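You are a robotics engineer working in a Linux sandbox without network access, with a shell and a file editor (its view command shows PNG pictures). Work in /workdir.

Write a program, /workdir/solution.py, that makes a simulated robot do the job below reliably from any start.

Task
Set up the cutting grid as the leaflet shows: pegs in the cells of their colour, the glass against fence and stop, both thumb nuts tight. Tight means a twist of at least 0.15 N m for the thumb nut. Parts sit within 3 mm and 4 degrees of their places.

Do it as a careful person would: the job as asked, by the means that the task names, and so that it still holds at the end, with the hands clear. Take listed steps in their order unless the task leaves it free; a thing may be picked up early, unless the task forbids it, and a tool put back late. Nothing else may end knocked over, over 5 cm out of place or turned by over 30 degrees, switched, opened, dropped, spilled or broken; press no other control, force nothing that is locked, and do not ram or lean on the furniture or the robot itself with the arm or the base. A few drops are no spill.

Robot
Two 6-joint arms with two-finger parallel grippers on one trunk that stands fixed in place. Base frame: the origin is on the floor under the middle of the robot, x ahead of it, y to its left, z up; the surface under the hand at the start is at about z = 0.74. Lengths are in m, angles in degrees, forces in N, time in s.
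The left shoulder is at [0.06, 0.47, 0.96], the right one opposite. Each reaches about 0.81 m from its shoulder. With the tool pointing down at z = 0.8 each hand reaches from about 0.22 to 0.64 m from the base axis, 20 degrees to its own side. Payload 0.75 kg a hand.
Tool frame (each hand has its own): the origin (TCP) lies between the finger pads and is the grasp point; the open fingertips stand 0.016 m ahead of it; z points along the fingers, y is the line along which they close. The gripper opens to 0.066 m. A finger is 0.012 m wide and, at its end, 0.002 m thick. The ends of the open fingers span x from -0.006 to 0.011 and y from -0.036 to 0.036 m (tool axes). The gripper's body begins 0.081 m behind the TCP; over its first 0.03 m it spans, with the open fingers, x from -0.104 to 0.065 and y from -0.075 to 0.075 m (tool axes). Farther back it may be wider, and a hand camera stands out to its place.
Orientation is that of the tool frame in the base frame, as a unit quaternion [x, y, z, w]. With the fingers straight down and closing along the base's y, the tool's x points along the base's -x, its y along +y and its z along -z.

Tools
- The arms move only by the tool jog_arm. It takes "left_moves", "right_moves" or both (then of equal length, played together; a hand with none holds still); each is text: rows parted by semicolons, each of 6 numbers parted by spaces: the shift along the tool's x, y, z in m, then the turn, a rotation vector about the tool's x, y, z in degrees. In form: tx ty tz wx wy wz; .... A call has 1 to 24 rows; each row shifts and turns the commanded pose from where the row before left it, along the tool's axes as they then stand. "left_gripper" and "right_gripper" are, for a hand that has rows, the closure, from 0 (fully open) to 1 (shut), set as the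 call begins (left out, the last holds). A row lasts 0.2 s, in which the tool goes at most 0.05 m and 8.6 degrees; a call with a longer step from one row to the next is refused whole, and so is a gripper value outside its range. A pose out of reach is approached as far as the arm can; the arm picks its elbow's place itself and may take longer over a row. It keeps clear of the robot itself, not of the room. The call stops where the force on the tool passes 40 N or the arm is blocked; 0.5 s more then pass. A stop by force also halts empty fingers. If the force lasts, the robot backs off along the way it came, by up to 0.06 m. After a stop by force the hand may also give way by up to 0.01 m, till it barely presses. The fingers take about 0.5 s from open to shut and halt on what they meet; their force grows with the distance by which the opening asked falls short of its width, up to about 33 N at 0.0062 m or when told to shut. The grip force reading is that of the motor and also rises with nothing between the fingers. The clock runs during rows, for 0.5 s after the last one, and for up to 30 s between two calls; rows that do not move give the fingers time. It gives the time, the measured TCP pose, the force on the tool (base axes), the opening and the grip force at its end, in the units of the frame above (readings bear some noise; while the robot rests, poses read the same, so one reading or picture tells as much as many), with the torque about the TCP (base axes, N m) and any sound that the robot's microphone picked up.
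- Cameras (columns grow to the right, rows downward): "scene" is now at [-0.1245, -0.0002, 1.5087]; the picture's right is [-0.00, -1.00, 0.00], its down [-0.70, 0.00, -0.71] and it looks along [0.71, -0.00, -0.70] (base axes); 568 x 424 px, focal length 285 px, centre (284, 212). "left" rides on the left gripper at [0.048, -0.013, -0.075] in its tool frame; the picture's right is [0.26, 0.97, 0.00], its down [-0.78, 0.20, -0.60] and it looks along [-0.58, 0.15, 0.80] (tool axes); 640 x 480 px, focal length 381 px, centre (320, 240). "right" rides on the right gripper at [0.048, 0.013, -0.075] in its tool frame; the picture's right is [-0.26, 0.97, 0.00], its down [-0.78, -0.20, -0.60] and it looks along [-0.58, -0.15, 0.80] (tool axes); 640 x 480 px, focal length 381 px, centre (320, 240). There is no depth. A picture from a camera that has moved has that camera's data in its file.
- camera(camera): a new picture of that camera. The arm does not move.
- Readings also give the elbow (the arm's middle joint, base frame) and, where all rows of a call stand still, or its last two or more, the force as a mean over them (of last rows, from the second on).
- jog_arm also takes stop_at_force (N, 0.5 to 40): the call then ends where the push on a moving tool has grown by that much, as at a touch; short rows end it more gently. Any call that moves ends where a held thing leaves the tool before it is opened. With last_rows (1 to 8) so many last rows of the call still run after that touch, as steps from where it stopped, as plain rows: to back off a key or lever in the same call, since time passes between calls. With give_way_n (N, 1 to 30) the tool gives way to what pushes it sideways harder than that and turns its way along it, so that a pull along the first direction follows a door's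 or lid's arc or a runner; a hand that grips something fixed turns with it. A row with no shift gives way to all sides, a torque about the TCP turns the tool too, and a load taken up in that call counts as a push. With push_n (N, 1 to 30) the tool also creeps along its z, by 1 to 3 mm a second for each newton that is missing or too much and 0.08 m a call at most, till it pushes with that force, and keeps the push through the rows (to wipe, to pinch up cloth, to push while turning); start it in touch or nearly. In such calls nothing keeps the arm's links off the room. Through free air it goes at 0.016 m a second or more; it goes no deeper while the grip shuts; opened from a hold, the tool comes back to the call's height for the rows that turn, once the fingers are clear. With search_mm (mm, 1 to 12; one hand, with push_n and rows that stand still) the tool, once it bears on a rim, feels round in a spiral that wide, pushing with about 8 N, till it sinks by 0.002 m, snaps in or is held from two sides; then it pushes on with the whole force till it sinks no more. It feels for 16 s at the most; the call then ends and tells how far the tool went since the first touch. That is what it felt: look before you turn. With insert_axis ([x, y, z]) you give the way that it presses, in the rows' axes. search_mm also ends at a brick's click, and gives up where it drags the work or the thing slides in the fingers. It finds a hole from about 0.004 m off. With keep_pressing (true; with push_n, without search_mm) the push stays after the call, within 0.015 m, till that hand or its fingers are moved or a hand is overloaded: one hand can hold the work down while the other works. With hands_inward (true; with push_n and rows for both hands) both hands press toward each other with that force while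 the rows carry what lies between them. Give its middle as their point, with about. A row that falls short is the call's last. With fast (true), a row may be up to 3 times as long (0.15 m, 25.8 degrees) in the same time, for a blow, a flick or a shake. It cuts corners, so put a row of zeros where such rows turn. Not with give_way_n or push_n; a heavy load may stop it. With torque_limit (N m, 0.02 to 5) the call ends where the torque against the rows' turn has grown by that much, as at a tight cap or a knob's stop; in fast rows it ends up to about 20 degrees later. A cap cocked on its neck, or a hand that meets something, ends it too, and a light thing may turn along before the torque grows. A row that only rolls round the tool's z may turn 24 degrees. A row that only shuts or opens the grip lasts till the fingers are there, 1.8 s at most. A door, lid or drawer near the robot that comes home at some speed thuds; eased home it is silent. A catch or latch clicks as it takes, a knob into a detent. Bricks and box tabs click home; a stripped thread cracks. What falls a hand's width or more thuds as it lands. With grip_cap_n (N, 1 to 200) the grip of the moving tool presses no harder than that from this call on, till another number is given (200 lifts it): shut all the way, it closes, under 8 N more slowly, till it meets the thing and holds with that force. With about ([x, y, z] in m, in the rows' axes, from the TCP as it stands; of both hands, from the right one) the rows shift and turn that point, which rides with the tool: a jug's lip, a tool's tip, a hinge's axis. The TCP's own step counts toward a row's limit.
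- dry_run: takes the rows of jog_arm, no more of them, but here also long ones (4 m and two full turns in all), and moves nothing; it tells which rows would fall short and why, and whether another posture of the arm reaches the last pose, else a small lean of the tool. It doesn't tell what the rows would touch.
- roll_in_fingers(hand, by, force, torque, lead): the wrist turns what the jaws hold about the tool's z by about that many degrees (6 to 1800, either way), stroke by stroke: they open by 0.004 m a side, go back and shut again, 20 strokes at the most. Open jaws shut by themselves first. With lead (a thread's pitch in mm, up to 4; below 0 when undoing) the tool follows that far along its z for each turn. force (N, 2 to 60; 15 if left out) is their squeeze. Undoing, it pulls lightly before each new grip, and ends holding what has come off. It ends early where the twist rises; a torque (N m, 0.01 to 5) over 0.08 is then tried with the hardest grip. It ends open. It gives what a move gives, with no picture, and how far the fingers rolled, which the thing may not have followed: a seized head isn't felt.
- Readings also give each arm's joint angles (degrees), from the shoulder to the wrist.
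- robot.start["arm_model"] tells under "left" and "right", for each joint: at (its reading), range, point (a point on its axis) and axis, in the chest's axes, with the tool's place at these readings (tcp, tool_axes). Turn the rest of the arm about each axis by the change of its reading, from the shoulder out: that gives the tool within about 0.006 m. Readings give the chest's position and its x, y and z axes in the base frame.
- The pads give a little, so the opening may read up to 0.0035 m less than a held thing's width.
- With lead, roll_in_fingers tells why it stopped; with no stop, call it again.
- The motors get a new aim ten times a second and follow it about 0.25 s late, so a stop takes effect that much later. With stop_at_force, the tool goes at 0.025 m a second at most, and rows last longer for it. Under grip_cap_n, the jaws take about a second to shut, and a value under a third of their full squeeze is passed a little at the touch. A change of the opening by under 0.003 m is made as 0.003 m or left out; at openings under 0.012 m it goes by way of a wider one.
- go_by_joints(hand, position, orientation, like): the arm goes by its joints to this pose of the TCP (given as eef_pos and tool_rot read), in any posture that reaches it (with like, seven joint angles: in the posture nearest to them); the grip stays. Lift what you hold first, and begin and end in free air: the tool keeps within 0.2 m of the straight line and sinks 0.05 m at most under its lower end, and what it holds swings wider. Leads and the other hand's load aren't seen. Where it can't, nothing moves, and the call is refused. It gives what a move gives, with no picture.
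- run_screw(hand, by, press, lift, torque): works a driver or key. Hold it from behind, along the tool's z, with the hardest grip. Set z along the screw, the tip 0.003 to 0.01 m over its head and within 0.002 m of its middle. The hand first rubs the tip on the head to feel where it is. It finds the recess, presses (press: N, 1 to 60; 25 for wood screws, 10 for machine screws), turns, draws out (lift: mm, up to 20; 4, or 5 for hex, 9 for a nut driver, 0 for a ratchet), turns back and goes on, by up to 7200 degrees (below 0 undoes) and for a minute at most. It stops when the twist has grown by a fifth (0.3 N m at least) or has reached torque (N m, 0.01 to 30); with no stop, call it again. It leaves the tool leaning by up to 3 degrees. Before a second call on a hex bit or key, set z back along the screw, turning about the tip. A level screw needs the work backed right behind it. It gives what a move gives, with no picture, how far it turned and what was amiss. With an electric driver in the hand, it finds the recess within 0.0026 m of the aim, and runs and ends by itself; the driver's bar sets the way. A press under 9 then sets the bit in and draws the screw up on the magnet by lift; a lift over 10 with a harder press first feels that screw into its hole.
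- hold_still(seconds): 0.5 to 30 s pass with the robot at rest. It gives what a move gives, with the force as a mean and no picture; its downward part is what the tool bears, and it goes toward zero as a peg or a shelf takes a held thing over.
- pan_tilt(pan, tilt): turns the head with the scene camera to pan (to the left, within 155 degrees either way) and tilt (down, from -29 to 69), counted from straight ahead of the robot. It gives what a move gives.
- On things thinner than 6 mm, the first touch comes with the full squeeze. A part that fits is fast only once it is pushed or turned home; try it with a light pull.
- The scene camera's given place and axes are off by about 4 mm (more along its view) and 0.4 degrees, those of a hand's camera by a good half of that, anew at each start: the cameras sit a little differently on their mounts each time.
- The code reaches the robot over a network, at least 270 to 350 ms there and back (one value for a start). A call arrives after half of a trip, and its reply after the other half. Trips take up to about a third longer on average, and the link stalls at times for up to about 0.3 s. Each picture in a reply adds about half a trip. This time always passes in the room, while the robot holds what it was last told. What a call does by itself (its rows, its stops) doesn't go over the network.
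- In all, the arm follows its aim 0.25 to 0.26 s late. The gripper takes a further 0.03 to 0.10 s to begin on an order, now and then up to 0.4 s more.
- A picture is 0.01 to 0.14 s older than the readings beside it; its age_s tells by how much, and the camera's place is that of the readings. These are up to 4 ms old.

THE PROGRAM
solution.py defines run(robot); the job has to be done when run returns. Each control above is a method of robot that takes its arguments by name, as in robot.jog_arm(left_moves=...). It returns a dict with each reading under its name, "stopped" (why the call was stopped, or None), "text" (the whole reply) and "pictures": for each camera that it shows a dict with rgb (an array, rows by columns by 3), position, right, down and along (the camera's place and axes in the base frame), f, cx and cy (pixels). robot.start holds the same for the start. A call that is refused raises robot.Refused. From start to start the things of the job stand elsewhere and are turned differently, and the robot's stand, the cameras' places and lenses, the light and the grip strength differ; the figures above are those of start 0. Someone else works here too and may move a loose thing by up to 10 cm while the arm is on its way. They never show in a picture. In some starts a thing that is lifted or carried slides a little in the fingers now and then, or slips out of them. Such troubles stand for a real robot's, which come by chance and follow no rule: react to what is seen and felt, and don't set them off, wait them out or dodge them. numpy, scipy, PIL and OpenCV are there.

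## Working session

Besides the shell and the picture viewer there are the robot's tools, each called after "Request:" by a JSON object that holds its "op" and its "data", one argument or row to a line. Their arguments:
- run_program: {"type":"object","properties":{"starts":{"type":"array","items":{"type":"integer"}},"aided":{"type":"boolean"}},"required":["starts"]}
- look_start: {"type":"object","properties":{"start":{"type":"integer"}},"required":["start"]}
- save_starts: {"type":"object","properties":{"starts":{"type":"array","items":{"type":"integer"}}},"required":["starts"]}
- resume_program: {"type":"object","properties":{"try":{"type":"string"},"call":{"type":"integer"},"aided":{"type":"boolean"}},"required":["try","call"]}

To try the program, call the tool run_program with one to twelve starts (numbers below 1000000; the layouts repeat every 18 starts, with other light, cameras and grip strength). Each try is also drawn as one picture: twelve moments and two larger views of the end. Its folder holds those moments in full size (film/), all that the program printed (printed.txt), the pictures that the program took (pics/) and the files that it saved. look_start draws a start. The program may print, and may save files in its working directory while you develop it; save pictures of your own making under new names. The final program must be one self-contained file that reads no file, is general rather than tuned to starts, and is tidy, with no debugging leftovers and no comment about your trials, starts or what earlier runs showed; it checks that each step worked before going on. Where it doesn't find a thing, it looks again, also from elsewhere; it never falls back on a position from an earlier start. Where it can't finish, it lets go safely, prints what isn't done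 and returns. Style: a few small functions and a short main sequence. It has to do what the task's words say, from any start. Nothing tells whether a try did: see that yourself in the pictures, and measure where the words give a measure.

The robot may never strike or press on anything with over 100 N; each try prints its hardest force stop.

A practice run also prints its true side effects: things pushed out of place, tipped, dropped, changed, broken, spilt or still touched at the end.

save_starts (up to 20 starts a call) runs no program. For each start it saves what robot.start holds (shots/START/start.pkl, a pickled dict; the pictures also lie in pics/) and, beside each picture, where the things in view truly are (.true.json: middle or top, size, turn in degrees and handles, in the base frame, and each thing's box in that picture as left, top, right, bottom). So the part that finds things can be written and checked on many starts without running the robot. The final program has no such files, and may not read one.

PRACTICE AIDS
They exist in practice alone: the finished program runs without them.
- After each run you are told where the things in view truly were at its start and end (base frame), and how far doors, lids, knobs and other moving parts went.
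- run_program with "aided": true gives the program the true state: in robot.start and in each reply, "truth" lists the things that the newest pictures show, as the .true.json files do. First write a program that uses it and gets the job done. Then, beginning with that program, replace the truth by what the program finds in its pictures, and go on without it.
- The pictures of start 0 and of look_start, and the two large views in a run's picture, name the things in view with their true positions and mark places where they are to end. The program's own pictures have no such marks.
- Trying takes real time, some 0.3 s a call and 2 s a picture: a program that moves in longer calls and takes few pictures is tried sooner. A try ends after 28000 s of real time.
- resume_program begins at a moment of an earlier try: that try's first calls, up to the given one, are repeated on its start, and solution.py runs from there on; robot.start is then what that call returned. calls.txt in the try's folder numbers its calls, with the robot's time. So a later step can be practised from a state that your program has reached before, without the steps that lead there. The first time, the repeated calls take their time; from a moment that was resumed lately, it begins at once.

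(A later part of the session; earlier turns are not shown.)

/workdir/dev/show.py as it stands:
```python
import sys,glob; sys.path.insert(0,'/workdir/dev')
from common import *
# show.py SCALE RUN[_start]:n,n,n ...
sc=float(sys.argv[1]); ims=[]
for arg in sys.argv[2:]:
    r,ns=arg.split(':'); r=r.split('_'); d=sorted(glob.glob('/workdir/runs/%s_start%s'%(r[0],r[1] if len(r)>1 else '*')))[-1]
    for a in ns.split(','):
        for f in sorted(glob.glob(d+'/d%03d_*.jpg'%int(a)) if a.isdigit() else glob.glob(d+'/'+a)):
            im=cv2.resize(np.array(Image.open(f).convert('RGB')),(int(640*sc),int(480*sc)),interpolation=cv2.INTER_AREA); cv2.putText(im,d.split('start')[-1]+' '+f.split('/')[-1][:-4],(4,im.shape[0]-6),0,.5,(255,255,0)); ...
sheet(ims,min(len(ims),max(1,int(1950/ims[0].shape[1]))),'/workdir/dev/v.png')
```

Request:
{"op": "run_program", "data": {
  "starts": [39,41,42,43,44,45,49,51,58,66,68,55],
  "aided": true
}}

```text
start 39: the program ran to its end; ended at 1680 s after 796 calls; force stops 0; side effects: none; picture: runs/053_start39/film.png
truly, at the start (base frame, m): waffle cutting grid middle [0.503, 0.109, 0.748], turned -85.0 degrees; squaring fence middle [0.295, 0.282, 0.752], turned 94.0 degrees; glass stop middle [0.503, 0.301, 0.753], turned 39.0 degrees; bar foot middle [0.422, 0.365, 0.757], turned -132.0 degrees; bar foot middle [0.568, -0.261, 0.757], turned 58.0 degrees; long teal glass strip middle [0.608, 0.395, 0.759], turned -100.0 degrees; guide bar middle [0.476, -0.165, 0.747], turned 110.0 degrees; thumb nut middle [0.27, -0.042, 0.748], turned 24.0 degrees; thumb nut middle [0.461, -0.27, 0.748], turned -24.0 degrees
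truly, at the end (base frame, m): waffle cutting grid middle [0.343, -0.033, 0.748], turned -83.0 degrees; squaring fence middle [0.289, 0.043, 0.758], turned 96.0 degrees; glass stop middle [0.33, 0.083, 0.759], turned 96.0 degrees; bar foot middle [0.423, -0.024, 0.763], turned 96.0 degrees; bar foot middle [0.263, -0.042, 0.763], turned 96.0 degrees; long teal glass strip middle [0.33, -0.011, 0.757], turned 96.0 degrees; guide bar middle [0.343, -0.033, 0.767], turned 97.0 degrees; thumb nut middle [0.263, -0.042, 0.782], turned -145.0 degrees; thumb nut middle [0.423, -0.024, 0.782], turned -73.0 degrees
Trouble: the bar has slipped in the fingers
Trouble: the nut is not where it was seen
Trouble: the nut is not where it was seen
The cutting grid is set up.

start 41: the program ran to its end; ended at 1611 s after 768 calls; force stops 0; side effects: none; picture: runs/053_start41/film.png
truly, at the start (base frame, m): waffle cutting grid middle [0.51, 0.001, 0.748], turned -100.0 degrees; squaring fence middle [0.309, 0.263, 0.752], turned -86.0 degrees; glass stop middle [0.407, 0.232, 0.753], turned 88.0 degrees; bar foot middle [0.502, 0.343, 0.757], turned 77.0 degrees; bar foot middle [0.686, -0.284, 0.757], turned -151.0 degrees; long teal glass strip middle [0.59, 0.296, 0.759], turned -90.0 degrees; guide bar middle [0.344, -0.316, 0.747], turned 163.0 degrees; thumb nut middle [0.498, -0.229, 0.748], turned 76.0 degrees; thumb nut middle [0.47, -0.327, 0.748], turned 48.0 degrees; strip rest middle [0.59, 0.296, 0.749], turned -90.0 degrees; cutting grid leaflet middle [0.764, 0.113, 0.873], turned -90.0 degrees
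truly, at the end (base frame, m): waffle cutting grid middle [0.372, -0.079, 0.748], turned -98.0 degrees; squaring fence middle [0.339, 0.007, 0.758], turned -98.0 degrees; glass stop middle [0.388, 0.037, 0.759], turned 82.0 degrees; bar foot middle [0.292, -0.068, 0.763], turned 81.0 degrees; bar foot middle [0.452, -0.091, 0.763], turned -99.0 degrees; long teal glass strip middle [0.364, -0.055, 0.757], turned -98.0 degrees; guide bar middle [0.373, -0.079, 0.767], turned 81.0 degrees; thumb nut middle [0.452, -0.091, 0.782], turned -70.0 degrees; thumb nut middle [0.292, -0.068, 0.782], turned 115.0 degrees
The cutting grid is set up.

start 42: the program ran to its end; ended at 1759 s after 838 calls; force stops 0; side effects: none; picture: runs/053_start42/film.png
truly, at the start (base frame, m): waffle cutting grid middle [0.429, 0.07, 0.748], turned -91.0 degrees; squaring fence middle [0.304, 0.327, 0.752], turned -56.0 degrees; glass stop middle [0.555, 0.319, 0.753], turned -24.0 degrees; bar foot middle [0.498, 0.302, 0.757], turned -11.0 degrees; bar foot middle [0.502, -0.187, 0.757], turned -74.0 degrees; long teal glass strip middle [0.467, 0.431, 0.759], turned -92.0 degrees; guide bar middle [0.482, -0.317, 0.747], turned -87.0 degrees; thumb nut middle [0.601, -0.031, 0.748], turned -56.0 degrees; thumb nut middle [0.332, -0.217, 0.748], turned 0.0 degrees; strip rest middle [0.467, 0.431, 0.749], turned -92.0 degrees
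truly, at the end (base frame, m): waffle cutting grid middle [0.34, -0.035, 0.748], turned -91.0 degrees; squaring fence middle [0.296, 0.047, 0.758], turned -91.0 degrees; glass stop middle [0.342, 0.082, 0.759], turned -91.0 degrees; bar foot middle [0.421, -0.036, 0.763], turned -92.0 degrees; bar foot middle [0.259, -0.034, 0.763], turned -91.0 degrees; long teal glass strip middle [0.33, -0.013, 0.757], turned -92.0 degrees; guide bar middle [0.34, -0.035, 0.767], turned -91.0 degrees; thumb nut middle [0.242, 0.029, 0.762], turned -165.0 degrees; thumb nut middle [0.421, -0.036, 0.782], turned -164.0 degrees; strip rest middle [0.467, 0.431, 0.749], turned -92.0 degrees
Trouble: the glass has slipped in the fingers
Trouble: the nut is not on its stud
Trouble: the nut is not where it was seen
Trouble: the nut is not where it was seen
Trouble: the nut is not where it was seen
Trouble: the nut is not where it was seen
Trouble: the nut is not where it was seen
Trouble: the nut is not where it was seen
Trouble: the nut is not where it was seen
Not done: nut 2

start 43: the program ran to its end; ended at 1522 s after 721 calls; force stops 0; side effects: none; picture: runs/053_start43/film.png
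truly, at the start (base frame, m): waffle cutting grid middle [0.469, 0.076, 0.748], turned 84.0 degrees; squaring fence middle [0.404, 0.421, 0.752], turned -67.0 degrees; glass stop middle [0.413, 0.321, 0.753], turned -118.0 degrees; bar foot middle [0.344, 0.373, 0.757], turned -71.0 degrees; bar foot middle [0.361, -0.225, 0.757], turned 55.0 degrees; long teal glass strip middle [0.564, 0.383, 0.759], turned -90.0 degrees; guide bar middle [0.621, -0.275, 0.747], turned 118.0 degrees; thumb nut middle [0.442, -0.114, 0.748], turned -108.0 degrees; thumb nut middle [0.618, -0.172, 0.748], turned -63.0 degrees
truly, at the end (base frame, m): waffle cutting grid middle [0.348, -0.053, 0.748], turned 85.0 degrees; squaring fence middle [0.386, -0.137, 0.758], turned -95.0 degrees; glass stop middle [0.338, -0.169, 0.759], turned -95.0 degrees; bar foot middle [0.429, -0.06, 0.763], turned -96.0 degrees; bar foot middle [0.268, -0.046, 0.763], turned 84.0 degrees; long teal glass strip middle [0.357, -0.077, 0.757], turned -95.0 degrees; guide bar middle [0.349, -0.053, 0.767], turned 85.0 degrees; thumb nut middle [0.429, -0.06, 0.782], turned -102.0 degrees; thumb nut middle [0.268, -0.046, 0.782], turned -98.0 degrees; strip rest middle [0.564, 0.383, 0.749], turned -90.0 degrees
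The cutting grid is set up.

start 44: the program ran to its end; ended at 1813 s after 863 calls; force stops 0; side effects: none; picture: runs/053_start44/film.png
truly, at the start (base frame, m): waffle cutting grid middle [0.423, 0.103, 0.748], turned -95.0 degrees; squaring fence middle [0.347, 0.403, 0.752], turned 151.0 degrees; glass stop middle [0.42, 0.333, 0.753], turned -149.0 degrees; bar foot middle [0.473, 0.37, 0.757], turned 115.0 degrees; bar foot middle [0.5, -0.231, 0.757], turned 23.0 degrees; long teal glass strip middle [0.554, 0.361, 0.759], turned -98.0 degrees; guide bar middle [0.638, -0.234, 0.747], turned -140.0 degrees; thumb nut middle [0.588, -0.092, 0.748], turned 94.0 degrees; thumb nut middle [0.336, -0.094, 0.748], turned 112.0 degrees; strip rest middle [0.554, 0.361, 0.749], turned -98.0 degrees
truly, at the end (base frame, m): waffle cutting grid middle [0.495, -0.335, 0.748], turned -30.0 degrees; squaring fence middle [0.402, -0.333, 0.758], turned 150.0 degrees; glass stop middle [0.394, -0.276, 0.759], turned -30.0 degrees; bar foot middle [0.537, -0.265, 0.764], turned 150.0 degrees; bar foot middle [0.464, -0.408, 0.774], turned 141.0 degrees; long teal glass strip middle [0.47, -0.333, 0.757], turned -30.0 degrees; guide bar middle [0.5, -0.336, 0.772], turned 152.0 degrees; thumb nut middle [0.465, -0.407, 0.798], turned 19.0 degrees; thumb nut middle [0.537, -0.264, 0.783], turned -134.0 degrees; strip rest middle [0.554, 0.361, 0.749], turned -98.0 degrees
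Trouble: the bar does not go in
Trouble: the bar is not where it was seen
Trouble: the nut does not go on its stud
Trouble: the nut is not where it was seen
Trouble: the nut is not where it was seen
Trouble: the nut is not where it was seen
Trouble: the nut is not where it was seen
Trouble: the nut is not where it was seen
Trouble: the nut is not where it was seen
Trouble: the nut is not where it was seen
Not done: nut 2

start 45: the program ran to its end; ended at 1029 s after 508 calls; force stops 2, the hardest at 40 N; side effects: none; picture: runs/053_start45/film.png
truly, at the start (base frame, m): waffle cutting grid middle [0.502, 0.084, 0.748], turned -85.0 degrees; squaring fence middle [0.463, 0.355, 0.752], turned -169.0 degrees; glass stop middle [0.452, 0.298, 0.753], turned -28.0 degrees; bar foot middle [0.368, 0.44, 0.757], turned 17.0 degrees; bar foot middle [0.329, 0.098, 0.757], turned 104.0 degrees; long teal glass strip middle [0.662, 0.349, 0.759], turned -118.0 degrees; guide bar middle [0.311, -0.145, 0.747], turned 2.0 degrees; thumb nut middle [0.393, -0.123, 0.748], turned -59.0 degrees; thumb nut middle [0.414, -0.187, 0.748], turned -71.0 degrees
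truly, at the end (base frame, m): waffle cutting grid middle [0.481, 0.216, 0.748], turned -86.0 degrees; squaring fence middle [0.43, 0.294, 0.758], turned 94.0 degrees; glass stop middle [0.473, 0.333, 0.759], turned -86.0 degrees; bar foot middle [0.562, 0.221, 0.763], turned -86.0 degrees; bar foot middle [0.518, 0.495, 0.757], turned -166.0 degrees; long teal glass strip middle [0.662, 0.349, 0.759], turned -118.0 degrees; guide bar middle [0.311, -0.145, 0.747], turned 2.0 degrees; thumb nut middle [0.393, -0.123, 0.748], turned -59.0 degrees; thumb nut middle [0.414, -0.187, 0.748], turned -71.0 degrees
Trouble: the foot does not sit right
Trouble: the foot has slipped in the fingers
Trouble: the foot has slipped in the fingers
Trouble: the foot has slipped in the fingers
Trouble: the foot has slipped in the fingers
Trouble: the foot has slipped in the fingers
Trouble: the foot has slipped in the fingers
Trouble: the foot has slipped in the fingers
Not done: foot 1, foot 2, glass, bar, nut 1, nut 2

start 49: the program ran to its end; ended at 1648 s after 778 calls; force stops 0; side effects: none; picture: runs/053_start49/film.png
truly, at the start (base frame, m): waffle cutting grid middle [0.434, 0.103, 0.748], turned -3.0 degrees; squaring fence middle [0.318, 0.433, 0.752], turned 54.0 degrees; glass stop middle [0.569, 0.28, 0.753], turned -168.0 degrees; bar foot middle [0.36, 0.315, 0.757], turned 155.0 degrees; bar foot middle [0.436, -0.093, 0.757], turned 20.0 degrees; long teal glass strip middle [0.589, 0.409, 0.759], turned -84.0 degrees; guide bar middle [0.509, -0.231, 0.747], turned 111.0 degrees; thumb nut middle [0.6, -0.051, 0.748], turned -123.0 degrees; thumb nut middle [0.572, -0.126, 0.748], turned 84.0 degrees; strip rest middle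 [0.589, 0.409, 0.749], turned -84.0 degrees; cutting grid leaflet middle [0.753, 0.056, 0.873], turned -95.0 degrees
truly, at the end (base frame, m): waffle cutting grid middle [0.37, -0.099, 0.748], turned -4.0 degrees; squaring fence middle [0.286, -0.138, 0.758], turned -4.0 degrees; glass stop middle [0.253, -0.091, 0.759], turned 176.0 degrees; bar foot middle [0.364, -0.179, 0.763], turned 176.0 degrees; bar foot middle [0.376, -0.018, 0.763], turned -4.0 degrees; long teal glass strip middle [0.347, -0.108, 0.757], turned -4.0 degrees; guide bar middle [0.37, -0.098, 0.767], turned 176.0 degrees; thumb nut middle [0.364, -0.179, 0.782], turned -78.0 degrees; thumb nut middle [0.376, -0.018, 0.782], turned 57.0 degrees; strip rest middle [0.589, 0.409, 0.749], turned -84.0 degrees
The cutting grid is set up.

start 51: the program ran to its end; ended at 1707 s after 787 calls; force stops 0; side effects: none; picture: runs/053_start51/film.png
truly, at the start (base frame, m): waffle cutting grid middle [0.386, 0.072, 0.748], turned -6.0 degrees; squaring fence middle [0.329, 0.442, 0.752], turned 78.0 degrees; glass stop middle [0.416, 0.303, 0.753], turned -140.0 degrees; bar foot middle [0.276, 0.267, 0.757], turned -138.0 degrees; bar foot middle [0.469, -0.221, 0.757], turned -92.0 degrees; long teal glass strip middle [0.585, 0.313, 0.759], turned -127.0 degrees; guide bar middle [0.479, -0.094, 0.747], turned -86.0 degrees; thumb nut middle [0.296, -0.148, 0.748], turned -102.0 degrees; thumb nut middle [0.547, -0.196, 0.748], turned 144.0 degrees; strip rest middle [0.585, 0.313, 0.749], turned -127.0 degrees; cutting grid leaflet middle [0.718, -0.017, 0.873], turned -97.0 degrees
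truly, at the end (base frame, m): waffle cutting grid middle [0.358, -0.106, 0.748], turned -5.0 degrees; squaring fence middle [0.273, -0.144, 0.758], turned -5.0 degrees; glass stop middle [0.241, -0.096, 0.759], turned 175.0 degrees; bar foot middle [0.365, -0.025, 0.763], turned 175.0 degrees; long teal glass strip middle [0.335, -0.115, 0.757], turned 175.0 degrees; guide bar middle [0.358, -0.106, 0.767], turned -4.0 degrees; thumb nut middle [0.365, -0.025, 0.782], turned -89.0 degrees; thumb nut middle [0.351, -0.186, 0.782], turned -168.0 degrees
Trouble: the stop has slipped in the fingers
Trouble: the stop has slipped in the fingers
Trouble: the bar has slipped in the fingers
The cutting grid is set up.

start 58: the program ran to its end; ended at 1385 s after 633 calls; force stops 0; side effects: none; picture: runs/053_start58/film.png
truly, at the start (base frame, m): waffle cutting grid middle [0.402, -0.096, 0.748], turned -94.0 degrees; squaring fence middle [0.443, 0.325, 0.752], turned 139.0 degrees; glass stop middle [0.46, 0.143, 0.753], turned -167.0 degrees; bar foot middle [0.37, 0.182, 0.757], turned -91.0 degrees; bar foot middle [0.31, -0.416, 0.757], turned -27.0 degrees; long teal glass strip middle [0.556, 0.21, 0.759], turned -90.0 degrees; guide bar middle [0.539, -0.361, 0.747], turned 28.0 degrees; thumb nut middle [0.433, -0.283, 0.748], turned -176.0 degrees; thumb nut middle [0.326, -0.298, 0.748], turned 140.0 degrees; strip rest middle [0.556, 0.21, 0.749], turned -90.0 degrees
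truly, at the end (base frame, m): waffle cutting grid middle [0.349, -0.04, 0.748], turned -95.0 degrees; squaring fence middle [0.311, 0.045, 0.758], turned 85.0 degrees; glass stop middle [0.36, 0.077, 0.759], turned -95.0 degrees; bar foot middle [0.268, -0.032, 0.763], turned -97.0 degrees; bar foot middle [0.43, -0.048, 0.763], turned 84.0 degrees; long teal glass strip middle [0.34, -0.016, 0.757], turned 85.0 degrees; guide bar middle [0.35, -0.04, 0.767], turned 85.0 degrees; thumb nut middle [0.268, -0.032, 0.782], turned -122.0 degrees; thumb nut middle [0.43, -0.048, 0.782], turned 156.0 degrees
Trouble: the fence is not where it was seen
The cutting grid is set up.

start 66: the program ran to its end; ended at 1168 s after 547 calls; force stops 0; side effects: none; picture: runs/053_start66/film.png
truly, at the start (base frame, m): waffle cutting grid middle [0.438, -0.031, 0.748], turned -22.0 degrees; squaring fence middle [0.326, 0.255, 0.752], turned 95.0 degrees; glass stop middle [0.406, 0.167, 0.753], turned -137.0 degrees; bar foot middle [0.446, 0.272, 0.757], turned -10.0 degrees; bar foot middle [0.332, -0.307, 0.757], turned 98.0 degrees; long teal glass strip middle [0.567, 0.238, 0.759], turned -117.0 degrees; guide bar middle [0.537, -0.342, 0.747], turned 5.0 degrees; thumb nut middle [0.378, -0.323, 0.748], turned -171.0 degrees; thumb nut middle [0.431, -0.282, 0.748], turned -120.0 degrees
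truly, at the end (base frame, m): waffle cutting grid middle [0.388, -0.129, 0.748], turned -23.0 degrees; squaring fence middle [0.296, -0.139, 0.758], turned 157.0 degrees; glass stop middle [0.28, -0.084, 0.759], turned 157.0 degrees; bar foot middle [0.42, -0.054, 0.763], turned -23.0 degrees; bar foot middle [0.427, -0.573, 0.757], turned 3.0 degrees; long teal glass strip middle [0.567, 0.238, 0.759], turned -117.0 degrees; guide bar middle [0.422, -0.483, 0.747], turned -105.0 degrees; thumb nut middle [0.378, -0.323, 0.748], turned -171.0 degrees; thumb nut middle [0.466, -0.422, 0.748], turned 136.0 degrees
Trouble: the foot does not sit right
Trouble: the foot has slipped in the fingers
Trouble: the foot has slipped in the fingers
Trouble: the foot is not where it was seen
Trouble: the foot has slipped in the fingers
Trouble: the foot has slipped in the fingers
Trouble: the foot has slipped in the fingers
Trouble: the foot has slipped in the fingers
Not done: foot 1, foot 2, glass, bar, nut 1, nut 2

start 68: the program ran to its end; ended at 1727 s after 809 calls; force stops 0; side effects: none; picture: runs/053_start68/film.png
truly, at the start (base frame, m): waffle cutting grid middle [0.438, 0.119, 0.748], turned -7.0 degrees; squaring fence middle [0.289, 0.444, 0.752], turned -105.0 degrees; glass stop middle [0.384, 0.282, 0.753], turned -105.0 degrees; bar foot middle [0.361, 0.516, 0.757], turned 143.0 degrees; bar foot middle [0.289, -0.048, 0.757], turned 0.0 degrees; long teal glass strip middle [0.581, 0.385, 0.759], turned -80.0 degrees; guide bar middle [0.48, -0.082, 0.747], turned -98.0 degrees; thumb nut middle [0.428, -0.18, 0.748], turned -61.0 degrees; thumb nut middle [0.564, -0.232, 0.748], turned -112.0 degrees
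truly, at the end (base frame, m): waffle cutting grid middle [0.372, -0.096, 0.748], turned -4.0 degrees; squaring fence middle [0.288, -0.135, 0.758], turned -4.0 degrees; glass stop middle [0.255, -0.088, 0.759], turned 176.0 degrees; bar foot middle [0.366, -0.177, 0.763], turned 176.0 degrees; bar foot middle [0.378, -0.015, 0.763], turned -4.0 degrees; long teal glass strip middle [0.349, -0.105, 0.757], turned -4.0 degrees; guide bar middle [0.373, -0.097, 0.767], turned -4.0 degrees; thumb nut middle [0.378, -0.015, 0.782], turned -65.0 degrees; thumb nut middle [0.366, -0.177, 0.782], turned 16.0 degrees; strip rest middle [0.581, 0.385, 0.749], turned -80.0 degrees
Trouble: the fence is not where it was seen
Trouble: the foot has slipped in the fingers
Trouble: the right arm was stopped on its way
Trouble: the nut has slipped in the fingers
The cutting grid is set up.

start 55: the program ran to its end; ended at 2326 s after 1108 calls; force stops 0; side effects: none; picture: runs/053_start55/film.png
truly, at the start (base frame, m): waffle cutting grid middle [0.43, 0.106, 0.748], turned 12.0 degrees; squaring fence middle [0.331, 0.502, 0.752], turned -127.0 degrees; glass stop middle [0.421, 0.283, 0.753], turned 5.0 degrees; bar foot middle [0.341, 0.317, 0.757], turned 174.0 degrees; bar foot middle [0.525, -0.126, 0.757], turned -7.0 degrees; long teal glass strip middle [0.561, 0.396, 0.759], turned -89.0 degrees; guide bar middle [0.607, -0.231, 0.747], turned -128.0 degrees; thumb nut middle [0.593, -0.116, 0.748], turned -26.0 degrees; thumb nut middle [0.39, -0.097, 0.748], turned 145.0 degrees
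truly, at the end (base frame, m): waffle cutting grid middle [0.369, -0.094, 0.748], turned 9.0 degrees; squaring fence middle [0.296, -0.151, 0.758], turned -171.0 degrees; glass stop middle [0.254, -0.112, 0.759], turned 9.0 degrees; bar foot middle [0.382, -0.174, 0.763], turned -172.0 degrees; bar foot middle [0.356, -0.013, 0.763], turned 10.0 degrees; long teal glass strip middle [0.349, -0.108, 0.757], turned 8.0 degrees; guide bar middle [0.369, -0.093, 0.767], turned 10.0 degrees; thumb nut middle [0.382, -0.174, 0.782], turned -46.0 degrees; thumb nut middle [0.356, -0.013, 0.782], turned 177.0 degrees; strip rest middle [0.56, 0.396, 0.749], turned -88.0 degrees
Trouble: the fence has slipped in the fingers
Trouble: the glass has slipped in the fingers
Trouble: the glass has slipped in the fingers
Trouble: the glass does not sit right
Trouble: the glass does not sit right
Trouble: the glass has slipped in the fingers
Trouble: the glass has slipped in the fingers
The cutting grid is set up.
```

```bash
cd /workdir/dev; n=$(grep -n "SAVED \['foot" ../runs/053_start45/log.txt | cut -d: -f1); tail -n +$n ../runs/053_start45/log.txt | cut -c1-150 | awk '/^      \[d/{printf " %s",$1;next}{printf "\n%s",$0}' | head -90
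```

```text
SAVED ['foot 1', 'foot 2'] t 292.0
TRUTH grid(503 84 -85) fence[-81 -45 -10 1] stop[-117 -1 -10 0]
  survey [ 0.27 -1.84 -0.36]
  scene foot [(array([0.36, 0.44]), 1.81), (array([0.33, 0.1 ]), 1.81)]
  scene glass [(array([0.66, 0.34]), 1.75)]
  scene bar [(array([ 0.31, -0.14]), 1.78)]
  scene nut [(array([ 0.41, -0.18]), 1.72), (array([ 0.39, -0.12]), 1.73)] [d024]
===== job foot 1 left [0.36 0.44] [0.58 0.09]
===== slide [-0.03  0.14  0.  ] from [0.5  0.08] blocking []
   grid fit 767 786 misfit 0.0 [ 0.2 -0.3  0.  -0.   0.  -0. ] [d025]
   grid fit 290 298 misfit 0.0 [ 0.2 -0.4  0.3  0.  -0.  -0. ]
   press 5.4 [-10.9   7.7   3. ]
   press 5.4 [-3.7  3.6  3.4]
   press 0.8 [-14.7  10.3   5.7]
   press 0.8 [-14.7  11.9   5.6]
   press 0.7 [-14.6  11.5   6.7]
  in cell [ 1.02 -1.91  0.7  -0.23 -0.15 -0.34] [-14.6  11.5   6.7]
  slid 0.0201 [-1.24 -3.74  0.32 -0.27  0.18 -0.61] [11.6 -7.3 -4.9]
TRUTH grid(471 223 -85) fence[-82 -44 -10 0] stop[-117 1 -10 0]
  survey [ 1.07  0.32 -0.72]
  scene foot [(array([0.36, 0.44]), 1.81), (array([0.33, 0.1 ]), 1.83)]
  scene glass [(array([0.66, 0.34]), 1.74)]
  scene bar [(array([ 0.31, -0.14]), 1.76)]
  scene nut [(array([ 0.41, -0.19]), 1.73), (array([ 0.39, -0.12]), 1.73)] [d026]
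===== job foot 1 left [0.36 0.44] [0.55 0.23]
   grid fit 794 808 misfit 0.0 [ 0.8 -0.7 -0.1 -0.  -0.  -0.1] [d027]
  locate foot 0.99 0.91 [-0.1   1.43 -0.    0.    0.    5.25] [d028]
  grasp 0.3 along -0.0 pitch 0 [ -5.86  29.87 119.15  -0.    30.98 -23.12] [-26.24  62.88  51.84  -0.    65.26  59.17] 0.109
  locate foot 1.0 0.98 [-0.06  0.32  0.   -0.    0.    0.49] [d029]
   press -0.2 [-1.6  0.9  5.5]
  at grasp [-1.15  1.02  0.32 -0.01  0.32  0.19] [-1.6  0.9  5.5]
  gripped foot 0.0207 [ 0.    1.31  0.   -0.02  0.   -0.25] row 0.0201702104417627 [d030]
  in hand foot 0.0207 -0.02
  in hand foot 0.0207 -0.04
   grid fit 160 161 misfit 0.0 [ 0.2 -0.2  0.4  0.  -0.   0. ]
  miss [-0.97 -0.67 34.37 -0.12  0.06 -0.18] [-0.8  0.8  3.1] [d031]
  in hand foot 0.0207 0.68
   grid fit 131 134 misfit 0.0 [ 0.3  0.  -0.1 -0.  -0.  -0. ]
  miss [ 0.05  0.15  6.58  0.11 -0.07  0.14] [-2.4  0.2  4.4] [d032]
  in hand foot 0.0207 1.14
   grid fit 130 130 misfit 0.0 [-0.2  0.1  0.2  0.   0.   0. ]
  miss [-0.79  0.12  1.96  0.03  0.13  0.09] [-4.8  2.9  3. ] [d033]
  in hand foot 0.0207 1.12
   grid fit 126 126 misfit 0.0 [-0.   0.1 -0.3  0.  -0.   0. ]
  miss [-0.25 -0.26  0.82 -0.26 -0.22 -0.03] [-11.7   5.1   2.3] [d034]
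   circled [ 1.94  2.23  9.    0.04 -0.47  0.09] [-1.9  0.1  5.6]
   press 10.8 [-13.5   5.7   6.9]
   circled [ 2.61  3.02  2.49  0.29 -0.55 -0.06] [ 7.2 -3.1  3.3]
   press 2.1 [-8.3  4.8  5.6]
   press 2.0 [-7.   3.7  7.7]
   grid fit 506 506 misfit 0.0 [ 2.2 -1.1  0.2 -0.   0.  -0.3] [d035]
  locate foot 0.62 0.52 [ 3.53  0.41  0.    0.   -0.   -0.11] [d036]
  CHECK foot 1 [-0.15  3.56 -0.11]
TROUBLE the foot does not sit right
TRUTH grid(473 222 -86) fence[-81 -45 -10 0] stop[-117 -1 -10 0] foot[-1 81 -10 0]
  survey [-0.23  0.23 -0.32]
  scene foot [(array([0.33, 0.1 ]), 1.82)]
  scene glass [(array([0.66, 0.34]), 1.75)]
  scene bar [(array([ 0.31, -0.14]), 1.77)]
  scene nut [(array([ 0.41, -0.19]), 1.73), (array([ 0.39, -0.12]), 1.74)] [d037]
===== job foot 1 left [0.33 0.1 ] [0.55 0.23]
   grid fit 708 748 misfit 0.0 [-0.1  0.1 -0.3 -0.   0.   0. ] [d038]
  locate foot 1.0 0.91 [ 0.22  1.92 -0.    0.    0.   -4.22] [d039]
  grasp 0.3 along 0.0 pitch 0 [-54.39  48.52  81.9   -0.    49.58  21.83] [-26.25  63.49  50.58  -0.04  65.92  59.44] 0.109
  locate foot 1.0 1.0 [-0.12 -0.12  0.   -0.   -0.   -0.17] [d040]
   press 1.0 [-0.7  2.   4.3]
   press 0.5 [0.1 0.7 2.6]
   press 0.0 [0.4 0.5 4. ]
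  at grasp [ 0.22 -2.    0.5  -0.35 -0.52 -0.02] [0.4 0.5 4. ]
  gripped foot 0.0207 [ 0.   -0.01  0.   -0.39  0.    0.09] row 0.1681347875254959 [d041]
  in hand foot 0.0207 -0.27
  in hand foot 0.0207 -0.46
   grid fit 147 152 misfit 0.0 [ 0.1 -0.1  0.4  0.1 -0.1 -0. ]
  miss [-1.06 -0.72 35.04 -0.2   0.06 -0.12] [ 1.4 -0.9  3.2] [d042]
  in hand foot 0.0207 -0.13
   grid fit 131 136 misfit 0.0 [ 0.8  0.1 -0.6 -0.   0.   0. ]
  miss [ 0.19  0.61 23.39  0.69 -0.28 -0.12] [ 2.1 -0.3 22.2] [d043]
  in hand foot 0.0207 nan [d044]
TROUBLE the foot has slipped in the fingers
===== aside foot False [0.42 0.49]
   press 6.0 [ 0.3 -0.3  4.5]
   press 2.8 [0.3 0.4 4.3]
   press 0.3 [-1.4 -0.2  4.9]
   press 0.1 [-0.9  0.3  8. ]
TRUTH grid(474 222 -86) fence[-81 -45 -10 0] stop[-117 -1 -10 0] foot[-1 81 -10 0]
  survey [-0.97  0.15 -0.32]
  scene foot [(array([0.41, 0.49]), 1.8)]
  scene glass [(array([0.66, 0.34]), 1.74)]
  scene bar [(array([ 0.31, -0.14]), 1.77)]
```

```bash
cd /workdir/dev; cat > lx <<'EOF'
#!/bin/bash
# lx RUN START PATTERN BEFORE AFTER [nth]: log around the nth match
f=/workdir/runs/$1_start$2/log.txt
awk '/^      \[d/{printf " %s",$1;next}{printf "\n%s",$0}' $f > /tmp/lx.txt
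n=$(grep -n -E "$3" /tmp/lx.txt | sed -n "${6:-1}p" | cut -d: -f1)
sed -n "$((n>$4?n-$4:1)),$((n+$5))p" /tmp/lx.txt | cut -c1-${W:-150}
EOF
chmod +x lx; ./lx 053 66 "does not sit" 14 2; python show.py 1 053_45:36 053_66:$(./lx 053 66 "does not sit" 2 0 | grep -o 'd0[0-9]*' | tail -1 | cut -c2-)
```

```text
  miss [-0.76  0.1   2.03 -0.44  0.22  0.13] [-3.9  3.6  3. ] [d034]
  in hand foot 0.021 0.34
   grid fit 150 151 misfit 0.0 [-0.  -0.1  0.1  0.   0.   0. ]
  miss [-0.89 -0.09  1.63 -0.45  0.23  0.11] [-3.1  4.2  1.9] [d035]
  in hand foot 0.021 0.38
   grid fit 145 149 misfit 0.0 [ 0.1 -0.1  0.  -0.  -0.  -0. ]
  miss [ 0.48 -1.48  1.16 -0.63 -0.19 -0.08] [ 2.  -1.9  2.4] [d036]
   circled [ 0.59  0.51  5.74  0.15 -0.15 -0.19] [-7.3  6.5  1.3]
   press 7.2 [-5.9  6.3  3.3]
   press 6.1 [0.7 0.  3.3]
   press 3.5 [-1.2  2.4 11. ]
   grid fit 739 739 misfit 0.0 [ 0.4 -0.6  0.6 -0.1 -0.  -0.1] [d037]
  locate foot 0.92 0.69 [ 2.7  -1.4   0.    0.   -0.    0.49] [d038]
  CHECK foot 1 [ 3.03 -0.26  0.49]
TROUBLE the foot does not sit right
TRUTH grid(395 9 -22) fence[-81 -45 -10 0] stop[-118 -0 -10 -0] foot[-0 81 -10 0]
  survey [-2.14 -1.62  0.52]
```

View /workdir/dev/v.png

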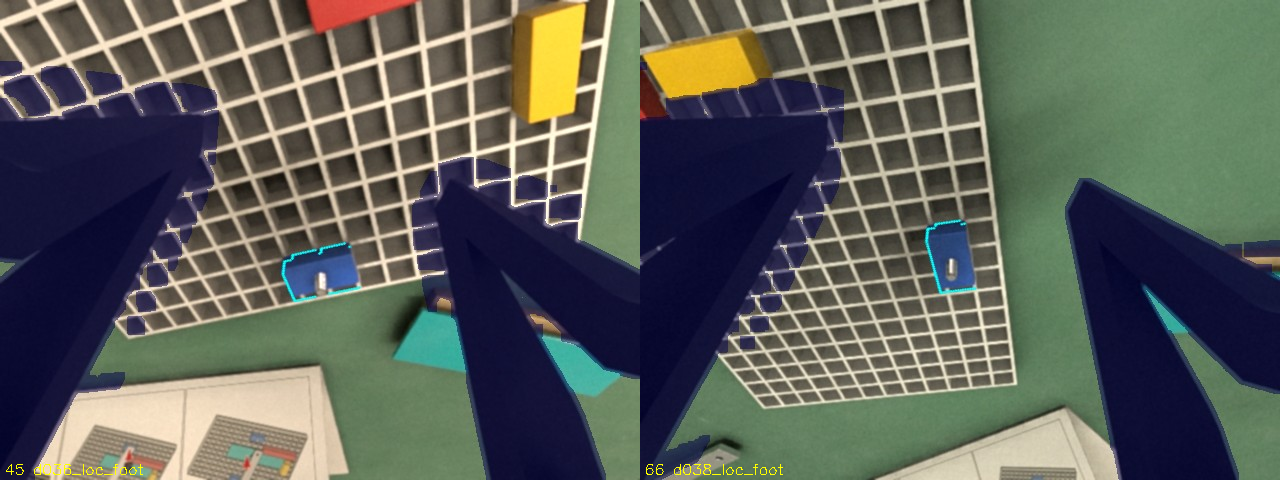

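```bash
cd /workdir/dev; ./lx 053 42 "not on its stud" 40 22
```

```text
   press -0.5 [-4.  -1.3  3.2]
  at grasp [ 1.03 -0.24 -0.03  0.25 -0.06 -0.17] [-4.  -1.3  3.2]
  gripped nut 0.0255 [ 0.   -0.98  0.    0.    0.    0.  ] row 1.899523338401019 [d111]
  hole [ 0.78 -0.84  9.45] 1.15
===== aside nut False [ 0.42 -0.48]
   press 7.2 [-6.8 -2.9  5. ]
   press 7.2 [-6.2 -1.4 12. ]
TRUTH grid(350 -66 -92) fence[-80 -46 -10 0] stop[-117 -1 -10 0] foot[0 81 -10 -1] foot[1 -81 -10 0] glass[-22 -11 0 0] bar[1 0 4 1] nut[0 81 18 17]
  survey [ 0.86 -0.71  0.28]
  scene nut [(array([ 0.43, -0.48]), 1.73)] [d112]
===== job nut 2 right [ 0.43 -0.48] [ 0.27 -0.07]
   grid fit 529 532 misfit 0.0 [-0.4 -0.1 -0.1 -0.   0.  -0. ] [d113]
  locate nut 0.63 0.82 [ -6.52   1.03   0.    -0.    -0.   -20.5 ] [d114]
  grasp 0.0 along -0.0 pitch 0 [ -0.95  37.29 106.55  -0.    36.16 -10.45] [ 62.53  45.02  82.19   0.05  52.81 124.82] 0.081
  locate nut 0.98 0.95 [ 0.43 -0.31  0.   -0.   -0.    0.68] [d115]
   press 1.0 [-1.3  1.3  3.3]
   press 0.5 [-0.6 -0.6  4.5]
   press -2.0 [-2.4 -0.8  3.7]
  at grasp [-1.92 -0.21 -1.45 -0.05  0.55  0.08] [-2.4 -0.8  3.7]
  cross grip False 0.0266
  cross grip True 0.0266
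  gripped nut 0.0266 [ 0.   -0.17  0.    0.    0.    0.  ] row 2.179925162858064 [d116]
  hole [-0.05 -0.62  2.71] 0.57
  hole [-0.16 -0.67  2.71] 1.38
   grid fit 108 109 misfit 0.0 [ 0.7  0.8  0.2 -0.   0.1  0. ]
  miss [-1.09 -0.09 37.66  0.18 -0.02  0.34] [1.  0.5 4.2] [d117]
  hole [-0.07 -0.62  2.71] 1.42
   grid fit 72 76 misfit 0.0 [ 0.1  0.2  0.1 -0.  -0.  -0. ]
  miss [ 2.52 -0.76  4.7  -0.16 -0.52 -0.33] [-4.1 -7.9  3.6] [d118]
  hole [-0.18 -0.67  2.71] 1.45
   grid fit 81 83 misfit 0.0 [ 0.3 -0.2  0.2  0.1 -0.  -0. ]
  miss [-0.35  0.39  2.89  0.02 -0.03  0.03] [-3.5 -7.3  3.5] [d119]
   press 4.5 [-2.1 -3.5  3.5]
   press 2.3 [-2.2 -3.6  5.9]
   press 2.2 [-0.8 -1.9  7.7]
  on stud -0.8304060884587461 [-0.8 -1.9  7.7]
  on stud -0.6700398932346641 [2.  4.6 9.5]
  started -0.5508585459477189 [ 1.8 -1.2  6.9] 0.0266
   grid fit 538 550 misfit 0.0 [-0.5 -1.  -0.6 -0.1 -0.   0. ] [d120]
  CHECK nut 0.56 [-6.17  2.39  9.36] [d121]
TROUBLE the nut is not on its stud
TRUTH grid(350 -66 -92) fence[-80 -46 -10 0] stop[-117 -1 -10 0] foot[0 81 -10 -1] foot[1 -81 -10 0] glass[-22 -11 0 0] bar[0 0 4 1] nut[-61 -99 -5 17
  survey [ 0.74 -0.39  0.31]
  scene nut [] [d122]
  scene nut [] [d123]
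  scene nut [(array([1.01, 0.  ]), 1.54)] [d124]
  scene nut [(array([0.46, 0.03]), 1.55)] [d125]
===== job nut 2 left [0.46 0.03] [ 0.27 -0.07]
===== slide [-0.01  0.03  0.  ] from [ 0.35 -0.07] blocking []
   grid fit 536 554 misfit 0.0 [ 0.7  0.5 -0.6  0.1  0.   0. ] [d126]
   grid fit 175 176 misfit 0.0 [ 0.6  1.1  0.3 -0.1 -0.1 -0. ]
   press 4.9 [0.  1.1 4.1]
   press 2.4 [-1.   0.7  3. ]
   press -0.6 [-1.5  2.4  3.9]
  in cell [-0.47  1.54 -0.55  0.5   0.04 -0.15] [-1.5  2.4  3.9]
  slid 0.02 [-2.   -1.    0.19 -0.37  0.11  0.34] [  8.6 -17.   -6.5]
TRUTH grid(340 -35 -91) fence[-81 -45 -10 0] stop[-117 -0 -10 0] foot[-0 81 -10 -1] foot[0 -81 -10 0] glass[-22 -10 0 -1] bar[0 0 4 0] nut[-62 -99 -5 
  survey [-2.9  -0.51  1.  ]
  scene nut [] [d127]
  scene nut [] [d128]
  scene nut [(array([1.01, 0.  ]), 1.55)] [d129]
  scene nut [(array([0.4 , 0.09]), 0.53), (array([0.45, 0.05]), 1.53)] [d130]
===== job nut 2 left [0.45 0.05] [ 0.26 -0.04]
```

```bash
cd /workdir/dev; W=200 ./ls_ 053 44 | tail -62 | head -48 | grep -v survey
```

```text
  grasp 0.6 along -0.0 pitch 0 [   2.35   27.71  126.43   -0.     25.86 -102.82] [57.76 58.33 59.34  0.05 62.36 63.47] 0.102
TROUBLE the bar is not where it was seen
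TRUTH grid(341 -24 -96) fence[-82 -46 -10 0] stop[-118 -0 -10 0] foot[-1 81 -10 0] foot[-1 -81 -10 0] glass[-23 -11 0 0]
===== job bar right [ 0.33 -0.39] [ 0.34 -0.03]
  grasp 0.5 along -0.0 pitch 0 [ 17.56  29.83 122.03   0.    28.14 -87.71] [57.78 58.26 59.44  0.03 62.29 63.48] 0.102
  CHECK bar 0.97 [ 1.2  -0.11  0.01]
SAVED ['nut 1', 'nut 2'] t 1044.2
TRUTH grid(341 -24 -96) fence[-82 -46 -10 0] stop[-118 -0 -10 0] foot[-1 81 -10 0] foot[-1 -81 -10 0] glass[-23 -11 0 0] bar[-0 1 4 -0]
===== job nut 1 right [ 0.41 -0.49] [ 0.42 -0.03]
===== slide [-0.01 -0.02  0.  ] from [ 0.34 -0.03] blocking []
TRUTH grid(338 -43 -96) fence[-81 -46 -10 0] stop[-117 -0 -10 0] foot[1 81 -10 0] foot[-0 -81 -10 0] glass[-23 -11 0 0] bar[-0 1 4 -0]
===== job nut 1 right [ 0.41 -0.49] [ 0.42 -0.05]
  grasp 0.3 along -0.0 pitch 0 [ -2.5   36.84 107.41  -0.    35.75 -79.18] [49.4  61.86 49.3   0.03 68.87 55.39] 0.078
  started -0.0723614179281018 [ 2.7 -1.1  8.3] 0.0267
  CHECK nut 1.31 [-0.13  0.14  5.84]
  CHECK nut 1.31 [-0.13  0.14  5.84]
  twists [0.19, 0.18, 0.17, 0.26, 0.33] 0.025 2.62
  CHECK nut 1.17 [ 0.09 -0.17  0.13]
TRUTH grid(339 -41 -96) fence[-82 -47 -10 0] stop[-118 -1 -10 0] foot[-0 80 -10 -1] foot[1 -81 -10 0] glass[-24 -12 0 0] bar[0 0 4 -0] nut[-0 80 18 -16]
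===== job nut 2 right [ 0.58 -0.1 ] [ 0.26 -0.04]
  grasp 6.1 along -0.002 pitch 30 [ 33.02  67.01  51.35  14.2   33.38 -25.57] None 0.062
===== aside nut False [ 0.42 -0.47]
TRUTH grid(339 -41 -96) fence[-82 -47 -10 0] stop[-118 -1 -10 0] foot[-0 80 -10 -1] foot[1 -81 -10 0] glass[-24 -12 0 0] bar[0 0 4 -0] nut[-0 80 18 -16]
===== job nut 2 right [ 0.41 -0.47] [ 0.26 -0.03]
  grasp 0.0 along -0.0 pitch 0 [  0.58  37.02 107.04  -0.    35.94  10.97] [ 65.59  48.48  75.25   0.06  56.28 161.03] 0.102
  started 0.21836970191191352 [ 0.2 -1.   6.2] 0.027
TROUBLE the nut does not go on its stud
===== aside nut False [ 0.47 -0.41]
TRUTH grid(495 -335 -30) fence[-82 -45 -10 0] stop[-117 1 -10 0] foot[1 82 -10 0] TILT foot 3 at [0.537, -0.265, 0.764] foot[10 -79 0 -9] TILT foot 3 at [0.464, -0.408, 0.774] glass[-23 -11 0 0] bar[5
===== job nut 2 right [ 0.49 -0.43] [ 0.45 -0.41]
TROUBLE the nut is not where it was seen
TRUTH grid(495 -335 -30) fence[-82 -45 -10 0] stop[-117 1 -10 0] foot[1 82 -10 0] TILT foot 3 at [0.537, -0.265, 0.764] foot[10 -79 0 -9] TILT foot 3 at [0.464, -0.408, 0.774] glass[-23 -11 0 0] bar[5
===== job nut 2 right [ 0.49 -0.43] [ 0.46 -0.41]
TROUBLE the nut is not where it was seen
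TRUTH grid(495 -335 -30) fence[-82 -45 -10 0] stop[-117 1 -10 0] foot[1 82 -10 0] TILT foot 3 at [0.537, -0.265, 0.764] foot[10 -79 0 -9] TILT foot 3 at [0.464, -0.408, 0.774] glass[-23 -11 0 0] bar[5
===== job nut 2 right [ 0.52 -0.55] [ 0.46 -0.41]
TROUBLE the nut is not where it was seen
TRUTH grid(495 -335 -30) fence[-82 -45 -10 0] stop[-117 1 -10 0] foot[1 82 -10 0] TILT foot 3 at [0.537, -0.265, 0.764] foot[10 -79 0 -9] TILT foot 3 at [0.464, -0.408, 0.774] glass[-23 -11 0 0] bar[5
===== job nut 2 right [ 0.5  -0.41] [ 0.45 -0.41]
```

```bash
cd /workdir/dev; for f in ../runs/05[23]_start*/log.txt; do grep -v '^      \[d' $f | grep -B12 -A3 "  started" | grep -E "miss|on stud|started|CHECK|TROUBLE" | awk -v f=${f:8:11} '/miss/{m=$0} /on stud/{s=s" "sprintf("%.2f",$3)" "$NF} /started/{st=sprintf("%.2f",$2)" "$(NF-1)} /CHECK|TROUBLE/{if(st!=""){sub(/  miss/,"",m); print f,substr(m,1,22),"|",s,"|",st,"|",$0; s="";st=""}}' ; done; python show.py 0.75 053_42:116,119,120,121,122,123
```

```text
052_start42  [ 0.29 -0.08  1.89  0 |  -1.28 8.7] -1.34 ] | -1.82 6.2] |   CHECK nut 1.08 [-0.03  0.04  5.85]
052_start43  [ 0.41 -0.67  0.91  0 |  -2.19 7.8] -2.49 11.3] | -2.68 1.5] |   CHECK nut 1.18 [-0.12  0.18  5.71]
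052_start46  [ 0.58 -1.03 -1.01 -0 |  -1.44 8.6] -1.86 10.2] | -2.56 13.8] |   CHECK nut 0.94 [-0.05  0.06  6.25]
052_start46  [-0.43  0.29  0.83  0 |  -1.37 9.7] -1.58 7.8] | -1.97 11.5] |   CHECK nut 1.12 [ 0.05 -0.01  5.87]
052_start47  [ 0.45 -0.02 -0.28 -0 |  -1.32 7.9] -1.53 7.2] | -1.55 ] |   CHECK nut 1.15 [-0.05  0.05  6.17]
052_start47  [ 0.21  0.01  0.11 -0 |  -1.04 6.6] -0.94 6.4] | -1.74 7.2] |   CHECK nut 1.43 [-0.12  0.05  5.1 ]
052_start49  [ 0.22  0.38  1.45  0 |  -1.24 7.2] -2.48 6.6] | -2.87 9.7] |   CHECK nut 1.2 [ 0.05 -0.07  6.13]
052_start52  [-0.18  0.13  0.03  0 |  -2.59 7.8] -2.92 8.3] | -3.32 7.5] |   CHECK nut 1.16 [ 0.06 -0.09  6.09]
052_start52  [ 0.96 -0.01  0.79  0 |  -1.73 6.8] -2.80 2.4] | -2.81 2.4] |   CHECK nut 1.47 [-0.01 -0.02  5.43]
052_start53  [ 0.61 -0.5   0.56 -0 |  -3.03 6.7] -3.51 6.8] | -3.61 5.1] |   CHECK nut 1.28 [-0.1   0.12  5.71]
052_start53  [-0.43  0.21  0.59  0 |  -1.84 ] -2.36 6.7] | -2.37 6.2] |   CHECK nut 1.59 [ 0.08 -0.05  5.15]
053_start39  [ 0.13 -0.15  0.34 -0 |  -1.52 8.2] -1.82 6.6] | -2.41 9.4] |   CHECK nut 1.09 [-0.11  0.15  6.1 ]
053_start39  [ 0.2  -0.41  2.18  0 |  -1.28 8.8] -1.93 8.2] | -2.38 7.4] |   CHECK nut 1.37 [ 0.06 -0.03  5.83]
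053_start41  [-0.41 -0.04  1.68 -0 |  -2.32 8.3] -2.42 8.3] | -2.92 ] |   CHECK nut 1.15 [ 0.01 -0.04  5.84]
053_start41  [-0.09  0.46  1.59 -0 |  -1.97 6.2] -2.18 7.4] | -2.78 8.3] |   CHECK nut 1.32 [-0.03  0.02  6.11]
053_start42  [-0.08 -0.46 -2.09 -0 |  -2.08 8.6] -2.16 9.7] | -2.75 12.4] |   CHECK nut 1.1 [ 0.03 -0.05  6.12]
053_start42  [-0.35  0.39  2.89  0 |  -0.83 7.7] -0.67 9.5] | -0.55 6.9] |   CHECK nut 0.56 [-6.17  2.39  9.36]
053_start43  [-0.19 -0.27 -0.24  0 |  -2.24 6.6] -2.36 6.1] | -2.66 10.8] |   CHECK nut 1.17 [ 0. -0.  6.]
053_start43  [ 0.43 -0.16  1.93  0 |  -1.61 7.6] -2.00 8.6] | -2.39 9.6] |   CHECK nut 1.46 [ 0.1  -0.06  6.1 ]
053_start44  [ 0.69 -0.02  1.1  -0 |  1.01 8.5] 0.55 ] | -0.07 8.3] |   CHECK nut 1.31 [-0.13  0.14  5.84]
053_start44  [0.53 0.35 1.14 0.56  |  0.83 12.7] 0.37 11.8] | 0.22 6.2] | TROUBLE the nut does not go on its stud
053_start49  [-0.54 -0.6   0.61 -0 |  -1.31 6.5] -1.53 ] | -1.72 5.7] |   CHECK nut 1.22 [ 0.04 -0.05  5.77]
053_start49  [-0.21  0.45  2.39  0 |  -1.51 8.3] -1.52 9.9] | -1.81 5.3] |   CHECK nut 1.21 [ 0.04 -0.07  5.43]
053_start51  [-0.04 -0.55 -0.37  0 |  -0.30 6.5] -0.42 5.8] | -0.83 6.6] |   CHECK nut 1.19 [ 0.01 -0.02  5.9 ]
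053_start51  [-0.24  1.12  1.39  0 |  -0.26 6.3] -0.67 8.6] | -0.78 8.1] |   CHECK nut 1.21 [-0.14  0.23  5.8 ]
053_start55  [-0.15  0.17  1.13 -0 |  -0.08 7.1] -0.49 9.5] | -0.59 4.8] |   CHECK nut 0.95 [-0.07  0.08  5.5 ]
053_start55  [-0.08  0.19  2.77  0 |  0.40 6.8] -0.08 ] | -0.69 9.6] |   CHECK nut 0.87 [-0.   -0.04  5.77]
053_start58  [-0.28  0.46 -1.44 -0 |  -1.52 ] -1.67 8.4] | -1.72 5.8] |   CHECK nut 0.93 [ 0.05 -0.07  5.98]
053_start58  [-0.3  -0.46  1.72 -0 |  -1.62 7.8] -1.96 9.4] | -1.94 7.5] |   CHECK nut 1.15 [ 0.35 -0.13  5.29]
053_start68  [ 0.31  1.22  1.05  0 |  -0.42 7.3] -1.18 7.1] | -2.59 4.4] |   CHECK nut 1.2 [ 0.08 -0.09  5.64]
053_start68  [-0.03 -0.27  0.91  0 |  -0.43 6.3] -0.76 7.7] | -1.32 9.2] |   CHECK nut 1.19 [-0.   -0.01  6.05]
```

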